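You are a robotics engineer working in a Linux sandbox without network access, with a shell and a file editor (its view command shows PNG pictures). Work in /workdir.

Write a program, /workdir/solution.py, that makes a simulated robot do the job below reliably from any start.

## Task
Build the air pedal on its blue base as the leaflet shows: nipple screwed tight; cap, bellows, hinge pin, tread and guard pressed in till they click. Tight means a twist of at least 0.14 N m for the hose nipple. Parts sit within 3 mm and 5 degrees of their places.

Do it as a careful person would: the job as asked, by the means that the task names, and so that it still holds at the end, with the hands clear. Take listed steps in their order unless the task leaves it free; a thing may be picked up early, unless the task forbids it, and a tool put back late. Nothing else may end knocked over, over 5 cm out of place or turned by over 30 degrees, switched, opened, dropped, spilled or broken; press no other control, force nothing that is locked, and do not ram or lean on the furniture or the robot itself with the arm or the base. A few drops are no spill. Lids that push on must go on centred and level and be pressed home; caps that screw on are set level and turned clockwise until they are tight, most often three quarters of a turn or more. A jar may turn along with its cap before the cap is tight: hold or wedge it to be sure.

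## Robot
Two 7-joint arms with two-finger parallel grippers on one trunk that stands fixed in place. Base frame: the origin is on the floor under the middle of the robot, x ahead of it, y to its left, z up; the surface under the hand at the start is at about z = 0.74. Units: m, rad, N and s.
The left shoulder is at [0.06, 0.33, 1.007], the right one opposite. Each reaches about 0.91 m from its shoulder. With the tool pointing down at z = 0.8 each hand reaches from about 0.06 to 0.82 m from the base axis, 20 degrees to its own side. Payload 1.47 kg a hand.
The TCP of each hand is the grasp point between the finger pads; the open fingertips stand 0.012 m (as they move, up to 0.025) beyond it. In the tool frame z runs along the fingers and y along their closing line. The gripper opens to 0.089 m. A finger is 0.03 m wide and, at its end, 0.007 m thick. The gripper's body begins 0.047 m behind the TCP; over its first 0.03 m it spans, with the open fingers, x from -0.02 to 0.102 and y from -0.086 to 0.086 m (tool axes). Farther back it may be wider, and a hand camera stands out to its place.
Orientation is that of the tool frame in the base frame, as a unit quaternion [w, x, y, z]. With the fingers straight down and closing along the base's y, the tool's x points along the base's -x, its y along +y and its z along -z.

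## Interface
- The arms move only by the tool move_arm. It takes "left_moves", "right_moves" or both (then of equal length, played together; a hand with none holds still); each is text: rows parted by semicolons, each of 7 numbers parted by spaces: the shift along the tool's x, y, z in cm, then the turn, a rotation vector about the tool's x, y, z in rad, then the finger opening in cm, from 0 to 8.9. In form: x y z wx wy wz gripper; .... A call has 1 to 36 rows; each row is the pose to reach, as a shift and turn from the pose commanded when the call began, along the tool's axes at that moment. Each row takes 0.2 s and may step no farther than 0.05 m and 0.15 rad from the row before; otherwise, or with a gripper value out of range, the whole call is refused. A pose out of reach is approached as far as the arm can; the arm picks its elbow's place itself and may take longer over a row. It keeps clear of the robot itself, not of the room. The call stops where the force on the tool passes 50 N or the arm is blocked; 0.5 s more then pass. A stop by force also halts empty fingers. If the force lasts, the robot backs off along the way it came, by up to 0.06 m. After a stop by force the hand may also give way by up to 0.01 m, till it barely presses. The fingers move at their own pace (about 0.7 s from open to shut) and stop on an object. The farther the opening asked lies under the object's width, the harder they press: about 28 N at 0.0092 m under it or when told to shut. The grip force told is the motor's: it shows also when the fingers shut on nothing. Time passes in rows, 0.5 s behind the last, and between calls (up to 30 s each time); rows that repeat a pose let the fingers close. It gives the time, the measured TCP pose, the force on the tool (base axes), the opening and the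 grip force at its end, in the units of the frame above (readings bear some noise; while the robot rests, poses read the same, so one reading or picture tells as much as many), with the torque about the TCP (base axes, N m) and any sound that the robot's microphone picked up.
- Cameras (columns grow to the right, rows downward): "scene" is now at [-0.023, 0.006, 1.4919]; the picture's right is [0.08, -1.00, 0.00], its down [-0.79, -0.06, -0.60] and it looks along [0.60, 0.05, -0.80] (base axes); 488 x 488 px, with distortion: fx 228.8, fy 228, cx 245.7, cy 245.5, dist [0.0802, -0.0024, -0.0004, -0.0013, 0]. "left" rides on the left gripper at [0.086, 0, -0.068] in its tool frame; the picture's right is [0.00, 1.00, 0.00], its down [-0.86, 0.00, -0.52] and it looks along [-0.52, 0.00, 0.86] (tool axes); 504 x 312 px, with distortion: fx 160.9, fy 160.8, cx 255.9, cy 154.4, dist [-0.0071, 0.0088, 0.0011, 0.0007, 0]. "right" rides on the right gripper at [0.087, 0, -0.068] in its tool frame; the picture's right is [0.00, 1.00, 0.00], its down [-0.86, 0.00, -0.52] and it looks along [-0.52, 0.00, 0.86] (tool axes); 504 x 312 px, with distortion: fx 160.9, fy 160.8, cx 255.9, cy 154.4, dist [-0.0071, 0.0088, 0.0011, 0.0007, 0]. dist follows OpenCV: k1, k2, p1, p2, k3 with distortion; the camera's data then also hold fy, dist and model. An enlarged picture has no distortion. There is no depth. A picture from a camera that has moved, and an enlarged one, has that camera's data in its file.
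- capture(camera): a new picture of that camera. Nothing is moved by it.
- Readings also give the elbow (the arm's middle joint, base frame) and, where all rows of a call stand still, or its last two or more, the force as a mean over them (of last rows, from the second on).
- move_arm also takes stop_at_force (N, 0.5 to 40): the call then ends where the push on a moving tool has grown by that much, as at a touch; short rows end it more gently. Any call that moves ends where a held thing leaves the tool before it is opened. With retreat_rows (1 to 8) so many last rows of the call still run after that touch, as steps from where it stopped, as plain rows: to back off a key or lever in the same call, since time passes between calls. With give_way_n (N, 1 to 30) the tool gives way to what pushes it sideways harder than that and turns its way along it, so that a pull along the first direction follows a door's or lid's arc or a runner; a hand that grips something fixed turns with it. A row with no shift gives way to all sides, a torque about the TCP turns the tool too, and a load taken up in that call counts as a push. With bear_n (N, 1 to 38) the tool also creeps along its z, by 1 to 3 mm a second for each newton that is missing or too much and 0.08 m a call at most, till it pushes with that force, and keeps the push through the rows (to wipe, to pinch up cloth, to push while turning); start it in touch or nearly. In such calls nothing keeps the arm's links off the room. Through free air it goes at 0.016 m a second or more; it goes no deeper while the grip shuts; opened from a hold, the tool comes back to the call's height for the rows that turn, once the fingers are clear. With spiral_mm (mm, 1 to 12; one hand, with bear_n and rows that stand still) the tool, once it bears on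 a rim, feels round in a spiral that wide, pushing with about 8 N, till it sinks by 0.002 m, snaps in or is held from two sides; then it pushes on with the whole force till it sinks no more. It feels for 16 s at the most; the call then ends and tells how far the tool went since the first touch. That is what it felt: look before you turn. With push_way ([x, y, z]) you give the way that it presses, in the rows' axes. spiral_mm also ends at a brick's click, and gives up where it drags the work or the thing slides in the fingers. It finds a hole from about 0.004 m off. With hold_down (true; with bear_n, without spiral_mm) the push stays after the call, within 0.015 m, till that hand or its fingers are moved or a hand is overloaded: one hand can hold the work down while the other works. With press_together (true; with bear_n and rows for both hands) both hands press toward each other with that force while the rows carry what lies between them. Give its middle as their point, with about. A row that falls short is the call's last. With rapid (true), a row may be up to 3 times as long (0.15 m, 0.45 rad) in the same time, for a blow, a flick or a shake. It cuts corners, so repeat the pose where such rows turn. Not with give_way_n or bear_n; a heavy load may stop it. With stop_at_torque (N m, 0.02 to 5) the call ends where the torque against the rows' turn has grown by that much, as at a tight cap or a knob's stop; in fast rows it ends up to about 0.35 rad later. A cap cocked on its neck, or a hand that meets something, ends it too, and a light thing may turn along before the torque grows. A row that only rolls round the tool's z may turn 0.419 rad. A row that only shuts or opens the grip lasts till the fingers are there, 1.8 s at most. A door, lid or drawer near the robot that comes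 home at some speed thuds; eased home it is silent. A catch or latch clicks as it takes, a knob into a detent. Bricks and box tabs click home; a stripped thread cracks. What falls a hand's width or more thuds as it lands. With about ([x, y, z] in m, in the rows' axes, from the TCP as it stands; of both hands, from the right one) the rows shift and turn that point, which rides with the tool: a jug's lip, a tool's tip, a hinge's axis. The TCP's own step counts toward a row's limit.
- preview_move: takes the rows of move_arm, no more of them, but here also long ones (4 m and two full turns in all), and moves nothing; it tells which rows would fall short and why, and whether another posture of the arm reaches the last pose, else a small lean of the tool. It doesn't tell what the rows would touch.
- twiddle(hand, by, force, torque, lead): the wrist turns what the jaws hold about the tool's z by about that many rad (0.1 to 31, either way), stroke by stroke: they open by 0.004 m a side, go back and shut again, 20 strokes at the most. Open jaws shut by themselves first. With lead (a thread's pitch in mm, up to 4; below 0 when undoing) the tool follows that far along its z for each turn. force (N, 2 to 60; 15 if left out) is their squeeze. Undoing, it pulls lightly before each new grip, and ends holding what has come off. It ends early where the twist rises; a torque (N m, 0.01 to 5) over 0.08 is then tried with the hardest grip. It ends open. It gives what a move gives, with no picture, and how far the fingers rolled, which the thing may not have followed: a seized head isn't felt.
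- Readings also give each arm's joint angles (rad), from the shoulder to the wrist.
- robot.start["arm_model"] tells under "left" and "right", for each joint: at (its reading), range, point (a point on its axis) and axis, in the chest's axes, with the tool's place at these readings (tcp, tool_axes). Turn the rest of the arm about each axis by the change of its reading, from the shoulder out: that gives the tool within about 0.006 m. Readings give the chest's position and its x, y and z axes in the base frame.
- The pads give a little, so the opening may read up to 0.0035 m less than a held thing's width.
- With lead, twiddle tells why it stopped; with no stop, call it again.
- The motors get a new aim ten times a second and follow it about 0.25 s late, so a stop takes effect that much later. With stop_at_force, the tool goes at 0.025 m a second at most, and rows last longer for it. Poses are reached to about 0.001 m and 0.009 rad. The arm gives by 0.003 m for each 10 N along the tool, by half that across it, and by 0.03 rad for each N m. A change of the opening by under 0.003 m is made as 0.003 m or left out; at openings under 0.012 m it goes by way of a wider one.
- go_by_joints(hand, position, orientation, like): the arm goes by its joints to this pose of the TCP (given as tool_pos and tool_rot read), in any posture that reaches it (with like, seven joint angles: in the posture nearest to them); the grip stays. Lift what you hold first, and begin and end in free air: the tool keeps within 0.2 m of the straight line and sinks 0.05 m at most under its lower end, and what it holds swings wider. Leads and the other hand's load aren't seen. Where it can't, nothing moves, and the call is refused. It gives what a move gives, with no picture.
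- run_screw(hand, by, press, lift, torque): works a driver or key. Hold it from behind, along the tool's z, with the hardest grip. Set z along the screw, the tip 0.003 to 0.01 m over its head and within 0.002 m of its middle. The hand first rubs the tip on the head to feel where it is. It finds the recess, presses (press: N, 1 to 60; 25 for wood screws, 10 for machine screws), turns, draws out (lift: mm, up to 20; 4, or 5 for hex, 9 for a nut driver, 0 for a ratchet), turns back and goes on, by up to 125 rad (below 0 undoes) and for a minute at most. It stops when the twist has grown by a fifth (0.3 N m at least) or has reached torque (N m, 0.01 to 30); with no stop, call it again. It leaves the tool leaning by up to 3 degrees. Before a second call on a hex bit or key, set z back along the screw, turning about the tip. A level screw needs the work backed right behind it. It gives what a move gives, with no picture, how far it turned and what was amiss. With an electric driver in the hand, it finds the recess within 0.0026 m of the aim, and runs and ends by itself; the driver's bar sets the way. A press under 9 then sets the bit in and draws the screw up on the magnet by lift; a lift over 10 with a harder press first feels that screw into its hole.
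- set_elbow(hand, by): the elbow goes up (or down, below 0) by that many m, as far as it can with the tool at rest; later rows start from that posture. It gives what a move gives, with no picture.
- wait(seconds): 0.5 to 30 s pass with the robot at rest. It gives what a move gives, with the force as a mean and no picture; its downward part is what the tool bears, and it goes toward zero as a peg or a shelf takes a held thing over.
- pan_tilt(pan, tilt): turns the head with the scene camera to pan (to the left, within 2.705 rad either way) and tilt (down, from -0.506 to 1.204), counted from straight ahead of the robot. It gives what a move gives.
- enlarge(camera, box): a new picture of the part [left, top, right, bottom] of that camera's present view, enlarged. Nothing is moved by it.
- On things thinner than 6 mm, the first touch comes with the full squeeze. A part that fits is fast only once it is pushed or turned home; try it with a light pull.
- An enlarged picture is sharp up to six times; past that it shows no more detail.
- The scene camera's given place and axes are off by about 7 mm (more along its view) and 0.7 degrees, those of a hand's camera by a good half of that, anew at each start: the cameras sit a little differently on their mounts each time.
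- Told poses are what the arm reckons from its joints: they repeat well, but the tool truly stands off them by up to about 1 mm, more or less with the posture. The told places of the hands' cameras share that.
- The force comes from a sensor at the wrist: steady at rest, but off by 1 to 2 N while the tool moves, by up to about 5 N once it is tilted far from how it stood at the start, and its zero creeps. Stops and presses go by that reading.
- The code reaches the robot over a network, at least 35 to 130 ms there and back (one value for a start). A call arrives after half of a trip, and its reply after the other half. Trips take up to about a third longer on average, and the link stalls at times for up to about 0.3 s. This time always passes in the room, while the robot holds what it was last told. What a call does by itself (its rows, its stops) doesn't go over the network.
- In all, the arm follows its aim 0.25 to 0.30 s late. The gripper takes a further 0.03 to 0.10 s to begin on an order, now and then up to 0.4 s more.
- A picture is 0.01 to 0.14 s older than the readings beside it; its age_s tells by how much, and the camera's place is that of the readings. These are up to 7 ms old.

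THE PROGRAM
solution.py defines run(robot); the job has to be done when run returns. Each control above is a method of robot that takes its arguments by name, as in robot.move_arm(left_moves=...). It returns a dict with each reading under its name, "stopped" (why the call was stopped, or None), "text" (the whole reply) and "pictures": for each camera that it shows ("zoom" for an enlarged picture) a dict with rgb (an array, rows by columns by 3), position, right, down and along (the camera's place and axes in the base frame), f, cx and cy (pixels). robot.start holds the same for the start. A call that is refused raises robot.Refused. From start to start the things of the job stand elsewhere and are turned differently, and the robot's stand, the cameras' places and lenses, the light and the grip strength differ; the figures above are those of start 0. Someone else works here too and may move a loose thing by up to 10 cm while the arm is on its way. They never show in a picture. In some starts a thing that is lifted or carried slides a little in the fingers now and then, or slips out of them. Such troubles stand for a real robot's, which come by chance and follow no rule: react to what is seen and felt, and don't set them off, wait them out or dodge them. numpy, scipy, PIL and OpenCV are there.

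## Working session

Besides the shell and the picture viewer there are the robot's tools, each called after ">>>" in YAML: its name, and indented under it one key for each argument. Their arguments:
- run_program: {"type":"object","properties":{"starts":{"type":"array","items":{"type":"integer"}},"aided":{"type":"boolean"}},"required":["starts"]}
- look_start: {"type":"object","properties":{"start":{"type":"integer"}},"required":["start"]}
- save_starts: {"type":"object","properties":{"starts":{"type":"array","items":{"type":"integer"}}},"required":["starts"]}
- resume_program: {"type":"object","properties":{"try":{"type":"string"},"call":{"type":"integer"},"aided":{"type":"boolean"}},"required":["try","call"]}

Start 0 reads:
t: 0.0
left_tool_pos: [0.4357, 0.1561, 1.0657]
left_tool_rot: [0.0, 0.0, 1.0, 0.0]
left_contact_force: [0.0, 0.0, 0.0]
left_ft_torque: [0.0, 0.0, 0.0]
left_opening: 0.0888
left_grasp_force: 0.1
left_joint angles: [0.698, -0.229, -0.234, 1.991, -0.054, 1.372, -2.66]
left_elbow: [0.055, 0.35, 1.304]
right_tool_pos: [0.3621, -0.1483, 1.083]
right_tool_rot: [0.0, -0.001, 1.0, 0.0]
right_contact_force: [0.0, 0.0, 0.0]
right_ft_torque: [0.0, 0.0, 0.0]
right_opening: 0.0888
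right_grasp_force: 0.1
right_joint angles: [1.033, -0.466, -0.379, 2.119, -0.168, 1.463, -2.433]
right_elbow: [0.0321, -0.4162, 1.291]
chest position: [0.0, 0.0, 1.007]
chest axes: [[1.0, 0.0004, 0.0], [-0.0004, 1.0, 0.0], [0.0, 0.0, 1.0]]
head pan, tilt: [0.075, 0.922]
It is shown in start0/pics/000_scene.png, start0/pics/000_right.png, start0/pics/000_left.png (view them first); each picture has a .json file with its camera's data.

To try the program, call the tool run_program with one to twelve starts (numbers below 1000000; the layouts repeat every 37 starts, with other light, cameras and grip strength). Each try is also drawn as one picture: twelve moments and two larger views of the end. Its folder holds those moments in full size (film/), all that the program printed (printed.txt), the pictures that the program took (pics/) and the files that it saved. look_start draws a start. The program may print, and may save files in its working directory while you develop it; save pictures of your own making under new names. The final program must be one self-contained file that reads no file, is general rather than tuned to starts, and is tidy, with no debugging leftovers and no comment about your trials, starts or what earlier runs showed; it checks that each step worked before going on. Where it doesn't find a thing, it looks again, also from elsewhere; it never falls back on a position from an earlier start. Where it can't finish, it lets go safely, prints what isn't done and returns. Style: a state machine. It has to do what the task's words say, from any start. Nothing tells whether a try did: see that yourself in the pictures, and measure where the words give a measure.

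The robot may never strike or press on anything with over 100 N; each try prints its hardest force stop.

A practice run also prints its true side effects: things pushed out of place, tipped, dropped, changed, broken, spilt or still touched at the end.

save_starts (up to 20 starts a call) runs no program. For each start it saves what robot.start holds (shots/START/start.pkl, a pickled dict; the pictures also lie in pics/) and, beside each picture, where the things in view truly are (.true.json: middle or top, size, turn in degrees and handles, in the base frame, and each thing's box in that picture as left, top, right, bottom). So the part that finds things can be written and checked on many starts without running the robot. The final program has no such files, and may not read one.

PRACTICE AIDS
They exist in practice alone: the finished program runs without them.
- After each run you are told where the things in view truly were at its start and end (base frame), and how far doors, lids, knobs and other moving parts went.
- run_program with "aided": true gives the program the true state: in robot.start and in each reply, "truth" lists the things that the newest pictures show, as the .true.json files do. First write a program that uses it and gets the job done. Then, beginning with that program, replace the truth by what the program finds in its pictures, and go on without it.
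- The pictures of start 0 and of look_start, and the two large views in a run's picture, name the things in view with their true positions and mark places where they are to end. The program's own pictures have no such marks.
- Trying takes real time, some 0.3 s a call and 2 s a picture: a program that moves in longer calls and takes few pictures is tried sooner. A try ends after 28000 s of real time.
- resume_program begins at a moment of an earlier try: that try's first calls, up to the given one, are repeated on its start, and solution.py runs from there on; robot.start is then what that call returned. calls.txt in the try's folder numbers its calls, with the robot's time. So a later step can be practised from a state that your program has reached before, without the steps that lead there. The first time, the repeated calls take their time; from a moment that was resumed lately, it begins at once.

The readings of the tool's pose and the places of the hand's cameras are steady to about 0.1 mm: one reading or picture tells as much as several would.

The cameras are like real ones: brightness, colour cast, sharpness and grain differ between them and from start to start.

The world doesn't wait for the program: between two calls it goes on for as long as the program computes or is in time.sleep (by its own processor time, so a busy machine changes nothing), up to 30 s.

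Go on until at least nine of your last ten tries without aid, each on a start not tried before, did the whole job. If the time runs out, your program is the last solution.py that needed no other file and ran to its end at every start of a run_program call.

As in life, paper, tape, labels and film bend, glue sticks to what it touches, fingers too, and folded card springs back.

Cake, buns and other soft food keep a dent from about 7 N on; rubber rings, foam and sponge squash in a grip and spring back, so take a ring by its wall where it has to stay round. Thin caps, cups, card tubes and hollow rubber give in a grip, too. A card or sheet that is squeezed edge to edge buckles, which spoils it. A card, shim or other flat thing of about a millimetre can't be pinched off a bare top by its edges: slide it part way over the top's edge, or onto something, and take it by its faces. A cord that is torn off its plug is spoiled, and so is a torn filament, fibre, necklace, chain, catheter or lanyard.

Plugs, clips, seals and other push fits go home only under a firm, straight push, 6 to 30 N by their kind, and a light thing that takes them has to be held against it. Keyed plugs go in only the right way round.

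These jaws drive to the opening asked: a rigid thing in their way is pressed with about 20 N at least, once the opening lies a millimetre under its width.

```bash
cd /workdir; ls -laR . | head -50; cat start0/pics/*.json; nproc; free -g; python3 -c "import cv2, scipy, numpy; print(cv2.__version__, scipy.__version__, numpy.__version__)"; pip list 2>/dev/null
```

```text
.:
total 16
drwxr-xr-x  4 agent agent 4096 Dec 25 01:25 .
drwxr-xr-x 22 root  root  4096 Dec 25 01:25 ..
drwxr-xr-x  2 agent agent 4096 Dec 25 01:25 pics
drwxr-xr-x  3 agent agent 4096 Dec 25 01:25 start0

./pics:
total 8
drwxr-xr-x 2 agent agent 4096 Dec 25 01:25 .
drwxr-xr-x 4 agent agent 4096 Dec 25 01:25 ..

./start0:
total 12
drwxr-xr-x 3 agent agent 4096 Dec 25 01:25 .
drwxr-xr-x 4 agent agent 4096 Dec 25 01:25 ..
drwxr-xr-x 2 agent agent 4096 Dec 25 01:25 pics

./start0/pics:
total 792
drwxr-xr-x 2 agent agent   4096 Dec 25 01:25 .
drwxr-xr-x 3 agent agent   4096 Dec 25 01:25 ..
-rw-r--r-- 1 agent agent    273 Jan  1  1970 000_left.json
-rw-r--r-- 1 agent agent 241203 Jan  1  1970 000_left.png
-rw-r--r-- 1 agent agent    272 Jan  1  1970 000_right.json
-rw-r--r-- 1 agent agent 244458 Jan  1  1970 000_right.png
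-rw-r--r-- 1 agent agent    276 Jan  1  1970 000_scene.json
-rw-r--r-- 1 agent agent 302272 Jan  1  1970 000_scene.png
{"position": [0.3488, 0.1558, 1.1337], "right": [-0.0009, 1.0, 0.0002], "down": [0.8561, 0.0007, 0.5169], "along": [0.5169, 0.0005, -0.8561], "f": 160.9, "cx": 255.9, "cy": 154.4, "fy": 160.8, "dist": [-0.0071, 0.0088, 0.0011, 0.0007, 0], "model": "radial", "age_s": 0.092}{"position": [0.2745, -0.149, 1.1501], "right": [-0.002, 1.0, 0.0005], "down": [0.8562, 0.0015, 0.5167], "along": [0.5167, 0.0015, -0.8562], "f": 160.9, "cx": 255.9, "cy": 154.4, "fy": 160.8, "dist": [-0.0071, 0.0088, 0.0011, 0.0007, 0], "model": "radial", "age_s": 0.074}{"position": [-0.023, 0.006, 1.4919], "right": [0.0757, -0.9971, 0.0], "down": [-0.7948, -0.0603, -0.6039], "along": [0.6022, 0.0457, -0.797], "f": 228.8, "cx": 245.7, "cy": 245.5, "fy": 228.0, "dist": [0.0802, -0.0024, -0.0004, -0.0013, 0], "model": "radial", "age_s": 0.103}2
               total        used        free      shared  buff/cache   available
Mem:               3           0           3           0           0           3
Swap:              0           0           0
4.12.0 1.16.1 2.3.5
```

View /workdir/start0/pics/000_scene.png

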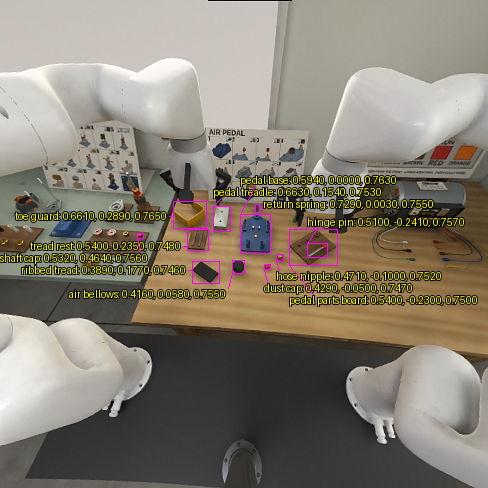

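View /workdir/start0/pics/000_right.png

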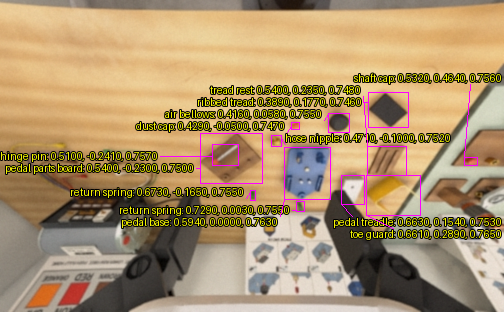

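View /workdir/start0/pics/000_left.png

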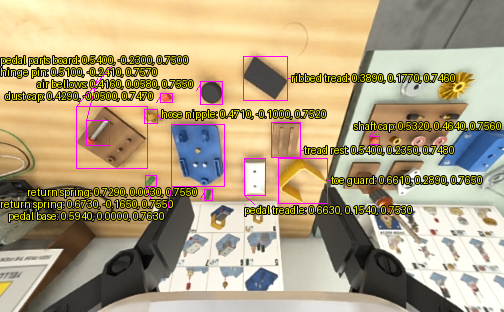

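>>> save_starts:
  starts: [0,1,2,3,4,5,6,7,8,9,10,11,12,13,14,15,16,17,18,19]

```text
shots/0: start.pkl, pics/000_scene.true.json, pics/000_right.true.json, pics/000_left.true.json
shots/1: start.pkl, pics/000_scene.true.json, pics/000_right.true.json, pics/000_left.true.json
shots/2: start.pkl, pics/000_scene.true.json, pics/000_right.true.json, pics/000_left.true.json
shots/3: start.pkl, pics/000_scene.true.json, pics/000_right.true.json, pics/000_left.true.json
shots/4: start.pkl, pics/000_scene.true.json, pics/000_right.true.json, pics/000_left.true.json
shots/5: start.pkl, pics/000_scene.true.json, pics/000_right.true.json, pics/000_left.true.json
shots/6: start.pkl, pics/000_scene.true.json, pics/000_right.true.json, pics/000_left.true.json
shots/7: start.pkl, pics/000_scene.true.json, pics/000_right.true.json, pics/000_left.true.json
shots/8: start.pkl, pics/000_scene.true.json, pics/000_right.true.json, pics/000_left.true.json
shots/9: start.pkl, pics/000_scene.true.json, pics/000_right.true.json, pics/000_left.true.json
shots/10: start.pkl, pics/000_scene.true.json, pics/000_right.true.json, pics/000_left.true.json
shots/11: start.pkl, pics/000_scene.true.json, pics/000_right.true.json, pics/000_left.true.json
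shots/12: start.pkl, pics/000_scene.true.json, pics/000_right.true.json, pics/000_left.true.json
shots/13: start.pkl, pics/000_scene.true.json, pics/000_right.true.json, pics/000_left.true.json
shots/14: start.pkl, pics/000_scene.true.json, pics/000_right.true.json, pics/000_left.true.json
shots/15: start.pkl, pics/000_scene.true.json, pics/000_right.true.json, pics/000_left.true.json
shots/16: start.pkl, pics/000_scene.true.json, pics/000_right.true.json, pics/000_left.true.json
shots/17: start.pkl, pics/000_scene.true.json, pics/000_right.true.json, pics/000_left.true.json
shots/18: start.pkl, pics/000_scene.true.json, pics/000_right.true.json, pics/000_left.true.json
shots/19: start.pkl, pics/000_scene.true.json, pics/000_right.true.json, pics/000_left.true.json
```

```bash
cd /workdir; ls -R shots/0; cat shots/0/pics/000_scene.true.json; echo; python3 -c "
import pickle
d=pickle.load(open('shots/0/start.pkl','rb'))
for k,v in d.items():
    if k=='pictures':
        for c,p in v.items():
            print(c,{a:(b.shape if hasattr(b,'shape') else b) for a,b in p.items()})
    else: print(k,repr(v))
"
```

```text
shots/0:
pics
start.pkl

shots/0/pics:
000_left.json
000_left.png
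000_left.true.json
000_right.json
000_right.png
000_right.true.json
000_scene.json
000_scene.png
000_scene.true.json
{"time_s": 0.0, "things": [{"name": "return spring", "centre": [0.729, 0.003, 0.755], "size": [0.017, 0.017, 0.03], "yaw": -79.0, "tilt": 0, "foot_top_z": [0.74, 0.77], "box": [255, 204, 259, 212]}, {"name": "return spring", "centre": [0.673, -0.165, 0.755], "size": [0.017, 0.017, 0.03], "yaw": -70.0, "tilt": 0, "foot_top_z": [0.74, 0.77]}, {"name": "pedal treadle", "centre": [0.663, 0.154, 0.753], "size": [0.058, 0.128, 0.026], "yaw": 91.0, "tilt": 0, "foot_top_z": [0.74, 0.766], "box": [213, 206, 230, 231]}, {"name": "hose nipple", "centre": [0.471, -0.1, 0.752], "size": [0.024, 0.024, 0.035], "yaw": -156.0, "tilt": 90, "foot_top_z": [0.74, 0.764], "box": [276, 254, 283, 261]}, {"name": "dust cap", "centre": [0.429, -0.05, 0.747], "size": [0.015, 0.015, 0.019], "yaw": -69.0, "tilt": 90, "foot_top_z": [0.74, 0.755], "box": [264, 264, 270, 269]}, {"name": "air bellows", "centre": [0.416, 0.058, 0.755], "size": [0.044, 0.044, 0.029], "yaw": -24.0, "tilt": 0, "foot_top_z": [0.74, 0.769], "box": [232, 260, 244, 273]}, {"name": "hinge pin", "centre": [0.51, -0.241, 0.757], "size": [0.016, 0.016, 0.094], "yaw": -40.0, "tilt": 90, "foot_top_z": [0.749, 0.765], "box": [307, 243, 327, 257]}, {"name": "ribbed tread", "centre": [0.389, 0.177, 0.746], "size": [0.048, 0.088, 0.013], "yaw": 147.0, "tilt": 0, "foot_top_z": [0.74, 0.753], "box": [192, 261, 219, 283]}, {"name": "toe guard", "centre": [0.661, 0.289, 0.765], "size": [0.099, 0.05, 0.095], "yaw": -36.0, "tilt": 90, "foot_top_z": [0.74, 0.79], "box": [173, 201, 206, 228]}, {"name": "tread rest", "centre": [0.54, 0.235, 0.748], "size": [0.068, 0.1, 0.016], "yaw": -90.0, "tilt": 0, "foot_top_z": [0.74, 0.756], "box":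 [187, 229, 208, 250]}, {"name": "pedal base", "centre": [0.594, 0.0, 0.763], "size": [0.12, 0.198, 0.047], "yaw": -90.0, "tilt": 0, "foot_top_z": [0.74, 0.787], "box": [240, 214, 270, 253]}, {"name": "pedal parts board", "centre": [0.54, -0.23, 0.75], "size": [0.15, 0.11, 0.021], "yaw": -51.0, "tilt": 0, "foot_top_z": [0.74, 0.761], "box": [289, 229, 337, 265]}, {"name": "shaft cap", "centre": [0.532, 0.464, 0.756], "size": [0.017, 0.017, 0.015], "yaw": -90.0, "tilt": 0, "foot_top_z": [0.749, 0.764], "box": [137, 233, 143, 238]}]}
stopped None
text 't: 0.0\nleft_tool_pos: [0.4357, 0.1561, 1.0657]\nleft_tool_rot: [0.0, 0.0, 1.0, 0.0]\nleft_contact_force: [0.0, 0.0, 0.0]\nleft_ft_torque: [0.0, 0.0, 0.0]\nleft_opening: 0.0888\nleft_grasp_force: 0.1\nleft_joint angles: [0.698, -0.229, -0.234, 1.991, -0.054, 1.372, -2.66]\nleft_elbow: [0.055, 0.35, 1.304]\nright_tool_pos: [0.3621, -0.1483, 1.083]\nright_tool_rot: [0.0, -0.001, 1.0, 0.0]\nright_contact_force: [0.0, 0.0, 0.0]\nright_ft_torque: [0.0, 0.0, 0.0]\nright_opening: 0.0888\nright_grasp_force: 0.1\nright_joint angles: [1.033, -0.466, -0.379, 2.119, -0.168, 1.463, -2.433]\nright_elbow: [0.0321, -0.4162, 1.291]\nchest position: [0.0, 0.0, 1.007]\nchest axes: [[1.0, 0.0004, 0.0], [-0.0004, 1.0, 0.0], [0.0, 0.0, 1.0]]\nhead pan, tilt: [0.075, 0.922]'
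t 0.0
left_tool_pos [0.4357, 0.1561, 1.0657]
left_tool_rot [0.0, 0.0, 1.0, 0.0]
left_contact_force [0.0, 0.0, 0.0]
left_ft_torque [0.0, 0.0, 0.0]
left_opening 0.0888
left_grasp_force 0.1
left_joint angles [0.698, -0.229, -0.234, 1.991, -0.054, 1.372, -2.66]
left_elbow [0.055, 0.35, 1.304]
right_tool_pos [0.3621, -0.1483, 1.083]
right_tool_rot [0.0, -0.001, 1.0, 0.0]
right_contact_force [0.0, 0.0, 0.0]
right_ft_torque [0.0, 0.0, 0.0]
right_opening 0.0888
right_grasp_force 0.1
right_joint angles [1.033, -0.466, -0.379, 2.119, -0.168, 1.463, -2.433]
right_elbow [0.0321, -0.4162, 1.291]
chest position [0.0, 0.0, 1.007]
chest axes [[1.0, 0.0004, 0.0], [-0.0004, 1.0, 0.0], [0.0, 0.0, 1.0]]
head pan, tilt [0.075, 0.922]
scene {'position': (3,), 'right': (3,), 'down': (3,), 'along': (3,), 'f': 228.8, 'cx': 245.7, 'cy': 245.5, 'fy': 228.0, 'dist': (5,), 'model': 'radial', 'age_s': 0.103, 'rgb': (488, 488, 3)}
right {'position': (3,), 'right': (3,), 'down': (3,), 'along': (3,), 'f': 160.9, 'cx': 255.9, 'cy': 154.4, 'fy': 160.8, 'dist': (5,), 'model': 'radial', 'age_s': 0.074, 'rgb': (312, 504, 3)}
left {'position': (3,), 'right': (3,), 'down': (3,), 'along': (3,), 'f': 160.9, 'cx': 255.9, 'cy': 154.4, 'fy': 160.8, 'dist': (5,), 'model': 'radial', 'age_s': 0.092, 'rgb': (312, 504, 3)}
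arm_model {'left': {'at': [0.69831, -0.22794, -0.23353, 1.9909, -0.05323, 1.37235, -2.66006], 'range': [[-3.05433, 3.05433], [-2.02458, 2.05949], [-3.05433, 3.05433], [-0.05236, 3.15905], [-3.05433, 3.05433], [-1.65806, 3.10669], [-3.05433, 3.05433]], 'point': [[0.06, 0.33, 0.0], [0.06, 0.33, 0.0], [0.0093, 0.3726, 0.2854], [0.0552, 0.3499, 0.297], [0.3683, 0.1911, 0.3055], [0.3683, 0.1911, 0.3055], [0.4357, 0.1559, 0.2086]], 'axis': [[0.0, 0.0, -1.0], [0.6429, 0.7659, 0.0], [0.173, -0.1452, -0.9741], [0.4528, 0.8901, -0.0523], [-0.8692, 0.4537, 0.1966], [0.4627, 0.8865, -0.0001], [-0.0004, 0.0003, 1.0]], 'slides': [False, False, False, False, False, False, False], 'tcp': [0.4358, 0.1559, 0.0588], 'tool_axes': [[-1.0, -0.0005, -0.0004], [-0.0005, 1.0, -0.0004], [0.0004, -0.0003, -1.0]]}, 'right': {'at': [1.03358, -0.46635, -0.37839, 2.11831, -0.16808, 1.46224, -2.43264], 'range': [[-3.05433, 3.05433], [-2.02458, 2.05949], [-3.05433, 3.05433], [-0.05236, 3.15905], [-3.05433, 3.05433], [-1.65806, 3.10669], [-3.05433, 3.05433]], 'point': [[0.06, -0.33, 0.0], [0.06, -0.33, 0.0], [-0.0074, -0.4432, 0.2617], [0.0315, -0.4157, 0.2836], [0.3043, -0.198, 0.3226], [0.3043, -0.198, 0.3226], [0.362, -0.1484, 0.2256]], 'axis': [[0.0, 0.0, 1.0], [-0.8591, 0.5118, 0.0], [-0.2302, -0.3863, 0.8932], [-0.6294, 0.7591, 0.1661], [0.7535, 0.6485, -0.1081], [-0.6523, 0.758, -0.0001], [0.0003, 0.0001, -1.0]], 'slides': [False, False, False, False, False, False, False], 'tcp': [0.362, -0.1484, 0.0758], 'tool_axes': [[-1.0, -0.0016, -0.0003], [-0.0016, 1.0, 0.0001], [0.0003, 0.0001, -1.0]]}}
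```

>>> save_starts:
  starts: [20,21,22,23,24,25,26,27,28,29,30,31,32,33,34,35,36]

```text
shots/20: start.pkl, pics/000_scene.true.json, pics/000_right.true.json, pics/000_left.true.json
shots/21: start.pkl, pics/000_scene.true.json, pics/000_right.true.json, pics/000_left.true.json
shots/22: start.pkl, pics/000_scene.true.json, pics/000_right.true.json, pics/000_left.true.json
shots/23: start.pkl, pics/000_scene.true.json, pics/000_right.true.json, pics/000_left.true.json
shots/24: start.pkl, pics/000_scene.true.json, pics/000_right.true.json, pics/000_left.true.json
shots/25: start.pkl, pics/000_scene.true.json, pics/000_right.true.json, pics/000_left.true.json
shots/26: start.pkl, pics/000_scene.true.json, pics/000_right.true.json, pics/000_left.true.json
shots/27: start.pkl, pics/000_scene.true.json, pics/000_right.true.json, pics/000_left.true.json
shots/28: start.pkl, pics/000_scene.true.json, pics/000_right.true.json, pics/000_left.true.json
shots/29: start.pkl, pics/000_scene.true.json, pics/000_right.true.json, pics/000_left.true.json
shots/30: start.pkl, pics/000_scene.true.json, pics/000_right.true.json, pics/000_left.true.json
shots/31: start.pkl, pics/000_scene.true.json, pics/000_right.true.json, pics/000_left.true.json
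shots/32: start.pkl, pics/000_scene.true.json, pics/000_right.true.json, pics/000_left.true.json
shots/33: start.pkl, pics/000_scene.true.json, pics/000_right.true.json, pics/000_left.true.json
shots/34: start.pkl, pics/000_scene.true.json, pics/000_right.true.json, pics/000_left.true.json
shots/35: start.pkl, pics/000_scene.true.json, pics/000_right.true.json, pics/000_left.true.json
shots/36: start.pkl, pics/000_scene.true.json, pics/000_right.true.json, pics/000_left.true.json
```

```bash
cd /workdir; cat > tr.py <<'E'
import json,sys
def truth(s):
    out={}
    for c in ('scene','left','right'):
        for t in json.load(open(f'shots/{s}/pics/000_{c}.true.json'))['things']:
            out[(t['name'],tuple(t['centre']))]=t
    return list(out.values())
if __name__=='__main__':
    names=set()
    for s in range(37):
        for t in truth(s): names.add(t['name'])
    for n in sorted(names):
        print('==',n)
        for s in range(37):
            for t in truth(s):
                if t['name']==n: print(s,t['centre'],t['size'],t['yaw'],t['tilt'],t['foot_top_z'],{k:v for k,v in t.items() if k not in('name','centre','size','yaw','tilt','foot_top_z','box')} or '')
E
python3 tr.py
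```

```text
== air bellows
0 [0.416, 0.058, 0.755] [0.044, 0.044, 0.029] -24.0 0 [0.74, 0.769] 
1 [0.431, -0.031, 0.755] [0.044, 0.044, 0.029] 11.0 0 [0.74, 0.769] 
2 [0.524, 0.0, 0.755] [0.044, 0.044, 0.029] 77.0 0 [0.74, 0.769] 
3 [0.58, -0.009, 0.755] [0.044, 0.044, 0.029] 5.0 0 [0.74, 0.769] 
4 [0.52, -0.281, 0.755] [0.044, 0.044, 0.029] -72.0 0 [0.74, 0.769] 
5 [0.437, -0.094, 0.755] [0.044, 0.044, 0.029] 148.0 0 [0.74, 0.769] 
6 [0.431, 0.099, 0.755] [0.044, 0.044, 0.029] -15.0 0 [0.74, 0.769] 
7 [0.424, 0.163, 0.755] [0.044, 0.044, 0.029] -34.0 0 [0.74, 0.769] 
8 [0.469, 0.048, 0.755] [0.044, 0.044, 0.029] 148.0 0 [0.74, 0.769] 
9 [0.767, 0.326, 0.755] [0.044, 0.044, 0.029] 122.0 0 [0.74, 0.769] 
10 [0.709, 0.088, 0.755] [0.044, 0.044, 0.029] 127.0 0 [0.74, 0.769] 
11 [0.477, -0.071, 0.755] [0.044, 0.044, 0.029] -121.0 0 [0.74, 0.769] 
12 [0.412, 0.005, 0.755] [0.044, 0.044, 0.029] 150.0 0 [0.74, 0.769] 
13 [0.739, -0.092, 0.755] [0.044, 0.044, 0.029] -15.0 0 [0.74, 0.769] 
14 [0.438, -0.25, 0.755] [0.044, 0.044, 0.029] -20.0 0 [0.74, 0.769] 
15 [0.51, 0.099, 0.755] [0.044, 0.044, 0.029] 31.0 0 [0.74, 0.769] 
16 [0.785, 0.11, 0.755] [0.044, 0.044, 0.029] 89.0 0 [0.74, 0.769] 
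17 [0.491, 0.161, 0.755] [0.044, 0.044, 0.029] -75.0 0 [0.74, 0.769] 
18 [0.512, 0.039, 0.755] [0.044, 0.044, 0.029] 179.0 0 [0.74, 0.769] 
19 [0.424, 0.114, 0.755] [0.044, 0.044, 0.029] -93.0 0 [0.74, 0.769] 
20 [0.491, 0.081, 0.755] [0.044, 0.044, 0.029] -156.0 0 [0.74, 0.769] 
21 [0.406, 0.063, 0.755] [0.044, 0.044, 0.029] -153.0 0 [0.74, 0.769] 
22 [0.368, 0.127, 0.755] [0.044, 0.044, 0.029] 54.0 0 [0.74, 0.769] 
23 [0.402, -0.137, 0.755] [0.044, 0.044, 0.029] 80.0 0 [0.74, 0.769] 
24 [0.687, 0.145, 0.755] [0.044, 0.044, 0.029] -15.0 0 [0.74, 0.769] 
25 [0.421, 0.318, 0.755] [0.044, 0.044, 0.029] -46.0 0 [0.74, 0.769] 
26 [0.399, -0.084, 0.755] [0.044, 0.044, 0.029] -89.0 0 [0.74, 0.769] 
27 [0.407, -0.186, 0.755] [0.044, 0.044, 0.029] 17.0 0 [0.74, 0.769] 
28 [0.449, -0.091, 0.755] [0.044, 0.044, 0.029] -110.0 0 [0.74, 0.769] 
29 [0.526, 0.075, 0.755] [0.044, 0.044, 0.029] -60.0 0 [0.74, 0.769] 
30 [0.523, 0.057, 0.755] [0.044, 0.044, 0.029] -70.0 0 [0.74, 0.769] 
31 [0.549, -0.07, 0.755] [0.044, 0.044, 0.029] -14.0 0 [0.74, 0.769] 
32 [0.487, 0.062, 0.755] [0.044, 0.044, 0.029] -140.0 0 [0.74, 0.769] 
33 [0.413, 0.063, 0.755] [0.044, 0.044, 0.029] 22.0 0 [0.74, 0.769] 
34 [0.766, 0.319, 0.755] [0.044, 0.044, 0.029] -22.0 0 [0.74, 0.769] 
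35 [0.504, 0.346, 0.755] [0.044, 0.044, 0.029] -45.0 0 [0.74, 0.769] 
36 [0.714, 0.212, 0.755] [0.044, 0.044, 0.029] 169.0 0 [0.74, 0.769] 
== armature block
11 [0.71, 0.53, 0.77] [0.08, 0.1, 0.061] -90.0 0 [0.74, 0.801] 
== bearing board
25 [0.55, 0.545, 0.75] [0.21, 0.116, 0.021] -90.0 0 [0.74, 0.761] 
30 [0.55, 0.495, 0.75] [0.21, 0.116, 0.021] -90.0 0 [0.74, 0.761] 
== belt pulley
1 [0.403, 0.555, 0.749] [0.04, 0.04, 0.018] -90.0 0 [0.74, 0.758] 
3 [0.453, 0.605, 0.749] [0.04, 0.04, 0.018] -90.0 0 [0.74, 0.758] 
6 [0.453, 0.455, 0.749] [0.04, 0.04, 0.018] -90.0 0 [0.74, 0.758] 
8 [0.503, 0.555, 0.749] [0.04, 0.04, 0.018] -90.0 0 [0.74, 0.758] 
9 [0.403, 0.505, 0.749] [0.04, 0.04, 0.018] -90.0 0 [0.74, 0.758] 
11 [0.453, 0.555, 0.749] [0.04, 0.04, 0.018] -90.0 0 [0.74, 0.758] 
12 [0.453, 0.505, 0.749] [0.04, 0.04, 0.018] -90.0 0 [0.74, 0.758] 
13 [0.403, 0.455, 0.749] [0.04, 0.04, 0.018] -90.0 0 [0.74, 0.758] 
14 [0.403, 0.455, 0.749] [0.04, 0.04, 0.018] -90.0 0 [0.74, 0.758] 
15 [0.403, 0.455, 0.749] [0.04, 0.04, 0.018] -90.0 0 [0.74, 0.758] 
17 [0.403, 0.555, 0.749] [0.04, 0.04, 0.018] -90.0 0 [0.74, 0.758] 
23 [0.403, 0.455, 0.749] [0.04, 0.04, 0.018] -90.0 0 [0.74, 0.758] 
24 [0.453, 0.455, 0.749] [0.04, 0.04, 0.018] -90.0 0 [0.74, 0.758] 
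25 [0.453, 0.505, 0.749] [0.04, 0.04, 0.018] -90.0 0 [0.74, 0.758] 
26 [0.403, 0.455, 0.749] [0.04, 0.04, 0.018] -90.0 0 [0.74, 0.758] 
28 [0.403, 0.605, 0.749] [0.04, 0.04, 0.018] -90.0 0 [0.74, 0.758] 
29 [0.403, 0.455, 0.749] [0.04, 0.04, 0.018] -90.0 0 [0.74, 0.758] 
30 [0.453, 0.455, 0.749] [0.04, 0.04, 0.018] -90.0 0 [0.74, 0.758] 
31 [0.503, 0.505, 0.749] [0.04, 0.04, 0.018] -90.0 0 [0.74, 0.758] 
== bench motor cordTraceback (most recent call last):
  File "/workdir/tr.py", line 16, in <module>
    if t['name']==n: print(s,t['centre'],t['size'],t['yaw'],t['tilt'],t['foot_top_z'],{k:v for k,v in t.items() if k not in('name','centre','size','yaw','tilt','foot_top_z','box')} or '')
                                         ~^^^^^^^^
KeyError: 'size'
```

```bash
cd /workdir; cat > tr2.py <<'E'
from tr import truth
import collections
names=collections.Counter()
for s in range(37):
    for t in truth(s): names[t['name']]+=1
print(names)
for n in ['pedal base','pedal treadle','hose nipple','dust cap','hinge pin','ribbed tread','toe guard','tread rest','pedal parts board','return spring']:
    print('==',n)
    for s in range(37):
        for t in truth(s):
            if t['name']==n: print(s,*t['centre'][:2],t['centre'][2] , t['yaw'],t['tilt'],t['size'] if s==0 else '',sep=' ',end=' | ')
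    print()
E
python3 tr2.py
```

```text
Counter({'return spring': 74, 'pedal treadle': 37, 'hose nipple': 37, 'dust cap': 37, 'air bellows': 37, 'hinge pin': 37, 'ribbed tread': 37, 'toe guard': 37, 'tread rest': 36, 'pedal base': 33, 'pedal parts board': 28, 'shaft cap': 24, 'belt pulley': 19, 'motor armature': 19, 'shaft collar': 13, 'green motor wire': 12, 'black motor wire': 9, 'carbon brush': 7, 'green spade terminal': 4, 'white motor wire': 4, 'bench motor cord': 3, 'bearing board': 2, 'armature block': 1, 'black spade terminal': 1, 'white spade terminal': 1, 'leaflet': 1})
== pedal base
0 0.594 0.0 0.763 -90.0 0 [0.12, 0.198, 0.047] | 1 0.594 0.05 0.763 -90.0 0  | 2 0.694 -0.05 0.763 -90.0 0  | 3 0.644 0.1 0.763 -90.0 0  | 4 0.644 -0.1 0.763 -90.0 0  | 5 0.594 -0.05 0.763 -90.0 0  | 6 0.644 -0.05 0.763 -90.0 0  | 7 0.594 -0.05 0.763 -90.0 0  | 8 0.694 0.05 0.763 -90.0 0  | 9 0.594 0.0 0.763 -90.0 0  | 10 0.694 -0.05 0.763 -90.0 0  | 12 0.644 0.0 0.763 -90.0 0  | 13 0.594 -0.05 0.763 -90.0 0  | 14 0.594 -0.05 0.763 -90.0 0  | 15 0.594 -0.05 0.763 -90.0 0  | 16 0.644 0.05 0.763 -90.0 0  | 17 0.594 0.05 0.763 -90.0 0  | 19 0.644 0.05 0.763 -90.0 0  | 20 0.694 0.1 0.763 -90.0 0  | 21 0.594 -0.1 0.763 -90.0 0  | 22 0.594 0.05 0.763 -90.0 0  | 23 0.594 -0.05 0.763 -90.0 0  | 24 0.644 -0.05 0.763 -90.0 0  | 26 0.594 -0.05 0.763 -90.0 0  | 27 0.594 -0.05 0.763 -90.0 0  | 28 0.594 0.1 0.763 -90.0 0  | 29 0.594 -0.05 0.763 -90.0 0  | 31 0.694 0.0 0.763 -90.0 0  | 32 0.644 -0.05 0.763 -90.0 0  | 33 0.594 0.05 0.763 -90.0 0  | 34 0.594 0.0 0.763 -90.0 0  | 35 0.644 0.05 0.763 -90.0 0  | 36 0.594 0.05 0.763 -90.0 0  | 
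== pedal treadle
0 0.663 0.154 0.753 91.0 0 [0.058, 0.128, 0.026] | 1 0.69 0.241 0.753 165.0 0  | 2 0.718 0.07 0.753 -93.0 0  | 3 0.726 0.262 0.753 -48.0 0  | 4 0.643 0.036 0.753 -78.0 0  | 5 0.609 0.095 0.753 -83.0 0  | 6 0.693 0.114 0.753 179.0 0  | 7 0.701 0.097 0.753 -26.0 0  | 8 0.692 0.158 0.753 -87.0 0  | 9 0.546 0.317 0.753 89.0 0  | 10 0.856 0.223 0.753 101.0 0  | 11 0.705 0.203 0.753 -4.0 0  | 12 0.706 0.124 0.753 -108.0 0  | 13 0.623 0.082 0.753 -78.0 0  | 14 0.636 0.09 0.753 -81.0 0  | 15 0.674 0.117 0.753 140.0 0  | 16 0.467 0.159 0.753 32.0 0  | 17 0.661 0.204 0.753 26.0 0  | 18 0.728 0.171 0.753 -81.0 0  | 19 0.632 0.181 0.753 -102.0 0  | 20 0.732 0.248 0.753 -97.0 0  | 21 0.635 0.035 0.753 -85.0 0  | 22 0.675 0.214 0.753 -92.0 0  | 23 0.631 0.174 0.753 3.0 0  | 24 0.659 0.07 0.753 86.0 0  | 25 0.686 0.133 0.753 -111.0 0  | 26 0.622 0.145 0.753 -75.0 0  | 27 0.65 0.058 0.753 -91.0 0  | 28 0.726 0.405 0.753 111.0 0  | 29 0.67 0.109 0.753 -54.0 0  | 30 0.721 0.096 0.753 -94.0 0  | 31 0.744 0.146 0.753 82.0 0  | 32 0.689 0.086 0.753 -85.0 0  | 33 0.667 0.189 0.753 97.0 0  | 34 0.402 0.123 0.753 146.0 0  | 35 0.739 0.168 0.753 -98.0 0  | 36 0.421 0.169 0.753 28.0 0  | 
== hose nipple
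0 0.471 -0.1 0.752 -156.0 90 [0.024, 0.024, 0.035] | 1 0.472 -0.138 0.752 104.0 90  | 2 0.642 -0.25 0.752 -172.0 90  | 3 0.788 -0.101 0.752 -88.0 90  | 4 0.651 -0.421 0.752 -97.0 90  | 5 0.632 -0.413 0.752 -144.0 90  | 6 0.759 -0.183 0.752 133.0 90  | 7 0.56 -0.248 0.752 -16.0 90  | 8 0.609 -0.16 0.752 -151.0 90  | 9 0.481 -0.269 0.752 -28.0 90  | 10 0.677 -0.253 0.752 80.0 90  | 11 0.59 -0.211 0.752 -72.0 90  | 12 0.746 -0.201 0.752 148.0 90  | 13 0.459 -0.336 0.752 -120.0 90  | 14 0.639 -0.418 0.752 -73.0 90  | 15 0.725 0.004 0.752 85.0 90  | 16 0.773 -0.179 0.752 -130.0 90  | 17 0.608 -0.305 0.752 -98.0 90  | 18 0.84 0.095 0.752 83.0 90  | 19 0.52 -0.002 0.752 95.0 90  | 20 0.616 -0.003 0.752 -68.0 90  | 21 0.487 -0.402 0.752 -12.0 90  | 22 0.59 -0.295 0.752 74.0 90  | 23 0.735 -0.089 0.752 154.0 90  | 24 0.6 -0.382 0.752 -166.0 90  | 25 0.621 -0.354 0.752 -5.0 90  | 26 0.57 -0.417 0.752 -149.0 90  | 27 0.636 -0.392 0.752 52.0 90  | 28 0.563 -0.253 0.752 103.0 90  | 29 0.561 -0.172 0.752 174.0 90  | 30 0.577 -0.276 0.752 -32.0 90  | 31 0.626 -0.298 0.752 146.0 90  | 32 0.561 -0.161 0.752 171.0 90  | 33 0.681 -0.142 0.761 151.0 90  | 34 0.508 -0.174 0.752 123.0 90  | 35 0.481 -0.079 0.752 -56.0 90  | 36 0.725 -0.273 0.752 -26.0 90  | 
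== dust cap
0 0.429 -0.05 0.747 -69.0 90 [0.015, 0.015, 0.019] | 1 0.662 -0.303 0.747 -131.0 90  | 2 0.672 -0.387 0.747 13.0 90  | 3 0.463 -0.07 0.747 89.0 90  | 4 0.631 -0.224 0.747 -126.0 90  | 5 0.443 -0.182 0.747 -74.0 90  | 6 0.506 -0.163 0.747 -135.0 90  | 7 0.556 -0.361 0.747 -137.0 90  | 8 0.825 -0.101 0.747 -11.0 90  | 9 0.427 -0.066 0.747 65.0 90  | 10 0.543 -0.301 0.747 -173.0 90  | 11 0.557 -0.048 0.747 39.0 90  | 12 0.729 -0.097 0.747 113.0 90  | 13 0.391 -0.083 0.747 11.0 90  | 14 0.707 -0.155 0.747 40.0 90  | 15 0.504 -0.267 0.747 -163.0 90  | 16 0.782 0.024 0.747 -150.0 90  | 17 0.686 -0.065 0.747 -85.0 90  | 18 0.593 -0.231 0.747 -151.0 90  | 19 0.458 -0.045 0.747 -49.0 90  | 20 0.668 0.004 0.747 173.0 90  | 21 0.662 -0.465 0.747 22.0 90  | 22 0.43 0.116 0.747 94.0 90  | 23 0.5 -0.222 0.747 66.0 90  | 24 0.512 -0.134 0.747 -59.0 90  | 25 0.423 0.021 0.747 -151.0 90  | 26 0.468 -0.236 0.747 49.0 90  | 27 0.507 -0.151 0.747 30.0 90  | 28 0.504 -0.136 0.747 -65.0 90  | 29 0.577 -0.224 0.747 -131.0 90  | 30 0.515 -0.336 0.747 -114.0 90  | 31 0.58 -0.275 0.747 -91.0 90  | 32 0.77 -0.152 0.747 -119.0 90  | 33 0.404 -0.065 0.747 -54.0 90  | 34 0.7 -0.319 0.747 142.0 90  | 35 0.717 -0.052 0.747 -112.0 90  | 36 0.511 -0.084 0.747 85.0 90  | 
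== hinge pin
0 0.51 -0.241 0.757 -40.0 90 [0.016, 0.016, 0.094] | 1 0.586 -0.12 0.757 -98.0 90  | 2 0.735 -0.201 0.757 -73.0 90  | 3 0.651 -0.126 0.757 -71.0 90  | 4 0.69 -0.279 0.757 -78.0 90  | 5 0.594 -0.287 0.757 -69.0 90  | 6 0.699 -0.285 0.757 -59.0 90  | 7 0.629 -0.267 0.757 -79.0 90  | 8 0.708 -0.163 0.757 -76.0 90  | 9 0.632 -0.182 0.757 -70.0 90  | 10 0.729 -0.269 0.757 -81.0 90  | 11 0.675 -0.154 0.757 -79.0 90  | 12 0.644 -0.231 0.757 -78.0 90  | 13 0.658 -0.244 0.757 -100.0 90  | 14 0.577 -0.22 0.757 -84.0 90  | 15 0.639 -0.302 0.757 -56.0 90  | 16 0.66 -0.151 0.757 -67.0 90  | 17 0.659 -0.16 0.757 -81.0 90  | 18 0.755 -0.131 0.757 -85.0 90  | 19 0.662 -0.143 0.757 -67.0 90  | 20 0.73 -0.137 0.757 -89.0 90  | 21 0.59 -0.306 0.757 -70.0 90  | 22 0.638 -0.126 0.757 -72.0 90  | 23 0.57 -0.24 0.757 -69.0 90  | 24 0.7 -0.258 0.757 -75.0 90  | 25 0.634 -0.183 0.757 -63.0 90  | 26 0.638 -0.261 0.757 -69.0 90  | 27 0.62 -0.262 0.757 -74.0 90  | 28 0.612 -0.106 0.757 -81.0 90  | 29 0.659 -0.291 0.757 -69.0 90  | 30 0.684 -0.24 0.757 -48.0 90  | 31 0.696 -0.152 0.757 -90.0 90  | 32 0.683 -0.296 0.757 -75.0 90  | 33 0.613 -0.125 0.757 -87.0 90  | 34 0.562 -0.165 0.757 -104.0 90  | 35 0.715 -0.155 0.757 -101.0 90  | 36 0.618 -0.202 0.757 -77.0 90  | 
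== ribbed tread
0 0.389 0.177 0.746 147.0 0 [0.048, 0.088, 0.013] | 1 0.526 0.307 0.752 -19.0 10  | 2 0.493 0.144 0.753 71.0 13  | 3 0.602 0.231 0.746 166.0 0  | 4 0.5 0.186 0.753 27.0 12  | 5 0.422 0.119 0.746 -176.0 0  | 6 0.79 -0.049 0.746 171.0 0  | 7 0.588 0.18 0.758 -178.0 17  | 8 0.49 0.167 0.746 21.0 0  | 9 0.672 0.225 0.746 -160.0 0  | 10 0.636 0.191 0.753 -157.0 15  | 11 0.467 0.268 0.746 -122.0 0  | 12 0.512 0.216 0.759 -156.0 0  | 13 0.435 0.223 0.746 17.0 0  | 14 0.381 0.227 0.746 127.0 0  | 15 0.356 0.144 0.746 130.0 0  | 16 0.718 0.359 0.746 -71.0 0  | 17 0.438 0.277 0.757 137.0 20  | 18 0.668 0.345 0.755 112.0 20  | 19 0.672 0.351 0.746 49.0 0  | 20 0.487 0.355 0.746 2.0 0  | 21 0.801 0.064 0.746 135.0 0  | 22 0.4 0.3 0.746 25.0 0  | 23 0.475 0.168 0.757 -10.0 17  | 24 0.439 -0.032 0.746 10.0 0  | 25 0.407 0.137 0.746 -165.0 0  | 26 0.386 0.117 0.759 135.0 0  | 27 0.521 0.083 0.746 41.0 0  | 28 0.412 0.066 0.746 7.0 0  | 29 0.378 0.194 0.752 177.0 11  | 30 0.792 -0.003 0.746 -180.0 0  | 31 0.536 0.127 0.746 19.0 0  | 32 0.565 0.248 0.749 57.0 7  | 33 0.381 0.251 0.746 170.0 0  | 34 0.571 0.162 0.746 -100.0 0  | 35 0.453 0.197 0.759 -68.0 0  | 36 0.599 0.251 0.752 49.0 11  | 
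== toe guard
0 0.661 0.289 0.765 -36.0 90 [0.099, 0.05, 0.095] | 1 0.71 0.373 0.765 -175.0 90  | 2 0.84 0.204 0.765 44.0 90  | 3 0.769 0.434 0.765 101.0 90  | 4 0.75 0.158 0.765 -165.0 90  | 5 0.689 0.242 0.765 -151.0 90  | 6 0.671 0.273 0.765 -9.0 90  | 7 0.719 0.246 0.765 -80.0 90  | 8 0.777 0.293 0.765 -111.0 90  | 9 0.43 0.041 0.765 -100.0 90  | 10 0.458 0.01 0.765 -163.0 90  | 11 0.739 0.354 0.765 -116.0 90  | 12 0.733 0.254 0.765 -100.0 90  | 13 0.76 0.245 0.765 -53.0 90  | 14 0.708 0.236 0.765 -92.0 90  | 15 0.706 0.288 0.765 179.0 90  | 16 0.75 0.242 0.765 82.0 90  | 17 0.698 0.369 0.765 -174.0 90  | 18 0.513 0.188 0.765 -69.0 90  | 19 0.824 0.326 0.765 -20.0 90  | 20 0.795 0.404 0.765 -80.0 90  | 21 0.658 0.194 0.788 -58.0 0  | 22 0.747 0.377 0.765 -100.0 90  | 23 0.746 0.24 0.765 142.0 90  | 24 0.738 0.241 0.765 12.0 90  | 25 0.793 0.269 0.765 152.0 90  | 26 0.765 0.261 0.765 -173.0 90  | 27 0.698 0.205 0.765 -50.0 90  | 28 0.503 0.447 0.765 -28.0 90  | 29 0.673 0.259 0.765 -25.0 90  | 30 0.764 0.215 0.765 -10.0 90  | 31 0.784 0.277 0.765 -75.0 90  | 32 0.738 0.217 0.765 -67.0 90  | 33 0.682 0.335 0.765 133.0 90  | 34 0.707 0.21 0.765 19.0 90  | 35 0.726 0.325 0.765 -129.0 90  | 36 0.851 0.293 0.765 54.0 90  | 
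== tread rest
0 0.54 0.235 0.748 -90.0 0 [0.068, 0.1, 0.016] | 1 0.49 0.25 0.748 -96.0 0  | 2 0.565 0.136 0.748 -78.0 0  | 3 0.59 0.335 0.748 -90.0 0  | 4 0.507 0.138 0.748 -101.0 0  | 5 0.54 0.185 0.748 -90.0 0  | 6 0.59 0.185 0.748 -90.0 0  | 7 0.55 0.186 0.748 -62.0 0  | 8 0.64 0.285 0.748 -90.0 0  | 9 0.54 0.235 0.748 -90.0 0  | 10 0.57 0.208 0.748 -113.0 0  | 11 0.59 0.285 0.748 -90.0 0  | 12 0.547 0.221 0.748 -74.0 0  | 13 0.54 0.185 0.748 -90.0 0  | 14 0.54 0.185 0.748 -90.0 0  | 15 0.54 0.185 0.748 -90.0 0  | 16 0.59 0.285 0.748 -90.0 0  | 17 0.484 0.272 0.748 -68.0 0  | 19 0.59 0.285 0.748 -90.0 0  | 20 0.64 0.335 0.748 -90.0 0  | 21 0.54 0.135 0.748 -90.0 0  | 22 0.54 0.285 0.748 -90.0 0  | 23 0.494 0.146 0.748 -85.0 0  | 24 0.59 0.185 0.748 -90.0 0  | 25 0.59 0.235 0.748 -90.0 0  | 26 0.414 0.105 0.748 -104.0 0  | 27 0.54 0.185 0.748 -90.0 0  | 28 0.54 0.335 0.748 -90.0 0  | 29 0.411 0.127 0.748 -111.0 0  | 30 0.59 0.185 0.748 -90.0 0  | 31 0.64 0.235 0.748 -90.0 0  | 32 0.59 0.185 0.748 -90.0 0  | 33 0.54 0.285 0.748 -90.0 0  | 34 0.54 0.235 0.748 -90.0 0  | 35 0.485 0.206 0.748 -101.0 0  | 36 0.604 0.196 0.748 -67.0 0  | 
== pedal parts board
0 0.54 -0.23 0.75 -51.0 0 [0.15, 0.11, 0.021] | 1 0.609 -0.142 0.75 -113.0 0  | 3 0.683 -0.132 0.75 -82.0 0  | 4 0.721 -0.29 0.75 -88.0 0  | 5 0.626 -0.292 0.75 -80.0 0  | 7 0.66 -0.277 0.75 -89.0 0  | 9 0.664 -0.188 0.75 -80.0 0  | 10 0.758 -0.281 0.75 -92.0 0  | 12 0.674 -0.243 0.75 -92.0 0  | 14 0.606 -0.233 0.75 -95.0 0  | 15 0.671 -0.3 0.75 -67.0 0  | 16 0.692 -0.155 0.75 -78.0 0  | 17 0.689 -0.172 0.75 -91.0 0  | 19 0.694 -0.148 0.75 -78.0 0  | 20 0.758 -0.153 0.75 -100.0 0  | 21 0.621 -0.312 0.75 -80.0 0  | 22 0.669 -0.133 0.75 -82.0 0  | 23 0.602 -0.246 0.75 -80.0 0  | 24 0.731 -0.267 0.75 -85.0 0  | 26 0.67 -0.267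 0.75 -80.0 0  | 27 0.651 -0.27 0.75 -85.0 0  | 28 0.642 -0.118 0.75 -91.0 0  | 29 0.691 -0.297 0.75 -80.0 0  | 32 0.714 -0.304 0.75 -85.0 0  | 33 0.645 -0.129 0.75 -76.0 0  | 34 0.585 -0.187 0.75 -114.0 0  | 35 0.739 -0.176 0.75 -112.0 0  | 36 0.648 -0.212 0.75 -87.0 0  | 
== return spring
0 0.729 0.003 0.755 -79.0 0 [0.017, 0.017, 0.03] | 0 0.673 -0.165 0.755 -70.0 0 [0.017, 0.017, 0.03] | 1 0.543 -0.085 0.748 -112.0 90  | 1 0.753 0.052 0.755 -57.0 0  | 2 0.54 -0.325 0.755 -31.0 0  | 2 0.567 -0.153 0.755 53.0 0  | 3 0.537 -0.259 0.755 -122.0 0  | 3 0.575 -0.147 0.755 3.0 0  | 4 0.704 -0.473 0.755 172.0 0  | 4 0.772 -0.149 0.755 -138.0 0  | 5 0.53 -0.162 0.755 -134.0 0  | 5 0.741 -0.068 0.755 122.0 0  | 6 0.605 -0.168 0.755 8.0 0  | 6 0.434 -0.117 0.755 -57.0 0  | 7 0.691 -0.166 0.755 18.0 0  | 7 0.839 -0.291 0.755 26.0 0  | 8 0.829 -0.018 0.755 154.0 0  | 8 0.529 0.089 0.755 163.0 0  | 9 0.641 -0.342 0.755 -114.0 0  | 9 0.492 -0.104 0.755 -117.0 0  | 10 0.477 -0.14 0.755 -47.0 0  | 10 0.633 -0.326 0.755 95.0 0  | 11 0.784 -0.098 0.755 162.0 0  | 11 0.502 -0.142 0.755 -51.0 0  | 12 0.464 -0.318 0.755 -120.0 0  | 12 0.522 -0.213 0.755 57.0 0  | 13 0.561 -0.158 0.755 -107.0 0  | 13 0.627 -0.39 0.755 -101.0 0  | 14 0.4 -0.007 0.755 -152.0 0  | 14 0.457 -0.033 0.755 133.0 0  | 15 0.75 -0.1 0.755 87.0 0  | 15 0.443 -0.13 0.755 -91.0 0  | 16 0.567 -0.138 0.755 -32.0 0  | 16 0.704 0.159 0.755 21.0 0  | 17 0.475 -0.091 0.755 62.0 0  | 17 0.582 -0.067 0.755 112.0 0  | 18 0.721 -0.274 0.755 12.0 0  | 18 0.599 -0.149 0.755 62.0 0  | 19 0.563 -0.267 0.755 -18.0 0  | 19 0.595 -0.086 0.755 -80.0 0  | 20 0.437 -0.137 0.755 110.0 0  | 20 0.5 -0.086 0.755 -81.0 0  | 21 0.609 -0.197 0.755 58.0 0  | 21 0.537 -0.463 0.755 -176.0 0  | 22 0.464 -0.128 0.755 39.0 0  | 22 0.718 -0.004 0.755 -1.0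 0  | 23 0.393 0.0 0.755 -65.0 0  | 23 0.496 -0.343 0.755 -159.0 0  | 24 0.431 -0.329 0.755 70.0 0  | 24 0.573 -0.161 0.755 -120.0 0  | 25 0.523 -0.104 0.755 42.0 0  | 25 0.46 -0.002 0.755 83.0 0  | 26 0.481 -0.197 0.755 151.0 0  | 26 0.496 -0.283 0.755 164.0 0  | 27 0.743 -0.294 0.755 -52.0 0  | 27 0.711 -0.138 0.755 155.0 0  | 28 0.401 -0.23 0.755 44.0 0  | 28 0.729 -0.1 0.755 161.0 0  | 29 0.473 -0.212 0.755 123.0 0  | 29 0.521 -0.312 0.755 156.0 0  | 30 0.704 0.039 0.755 176.0 0  | 30 0.562 -0.33 0.755 -141.0 0  | 31 0.832 -0.147 0.755 141.0 0  | 31 0.739 -0.283 0.755 -22.0 0  | 32 0.719 -0.164 0.755 4.0 0  | 32 0.514 -0.018 0.755 -124.0 0  | 33 0.784 -0.266 0.755 -158.0 0  | 33 0.728 0.119 0.755 -149.0 0  | 34 0.393 -0.107 0.755 -169.0 0  | 34 0.468 -0.268 0.755 109.0 0  | 35 0.555 -0.233 0.755 96.0 0  | 35 0.492 -0.128 0.755 92.0 0  | 36 0.749 -0.155 0.755 173.0 0  | 36 0.547 -0.061 0.755 37.0 0  | 
```

```bash
cd /workdir; cat > solution.py <<'E'
import numpy as np, time
from scipy.spatial.transform import Rotation as R
def run(robot):
    print([a for a in dir(robot) if not a.startswith('_')])
    r=robot.enlarge(camera='scene',box=[200,120,320,200]); print(r['text'], r.keys()); print({k:(v.shape if hasattr(v,'shape') else v) for k,v in r['pictures']['zoom'].items()})
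    r=robot.enlarge(camera='scene',box=[200,120,262,182])
    r=robot.enlarge(camera='scene',box=[250,120,312,182])
    r=robot.enlarge(camera='scene',box=[170,190,350,290])
    r=robot.enlarge(camera='scene',box=[215,195,295,275])
    r=robot.enlarge(camera='left',box=[150,190,330,300]);print({k:(v.shape if hasattr(v,'shape') else v) for k,v in r['pictures']['zoom'].items()})
    r=robot.enlarge(camera='left',box=[156,115,240,199])
    r=robot.enlarge(camera='right',box=[240,210,370,300])
    r=robot.capture(camera='left'); print(r['text'],r['pictures'].keys())
    r=robot.move_arm(left_moves='0 0 1 0 0 0 8.9'); print(r['text'],r['pictures'].keys())
    r=robot.preview_move(left_moves='0 0 10 0 0 0 8.9'); print(r)
E
```

```text
(no output)
```

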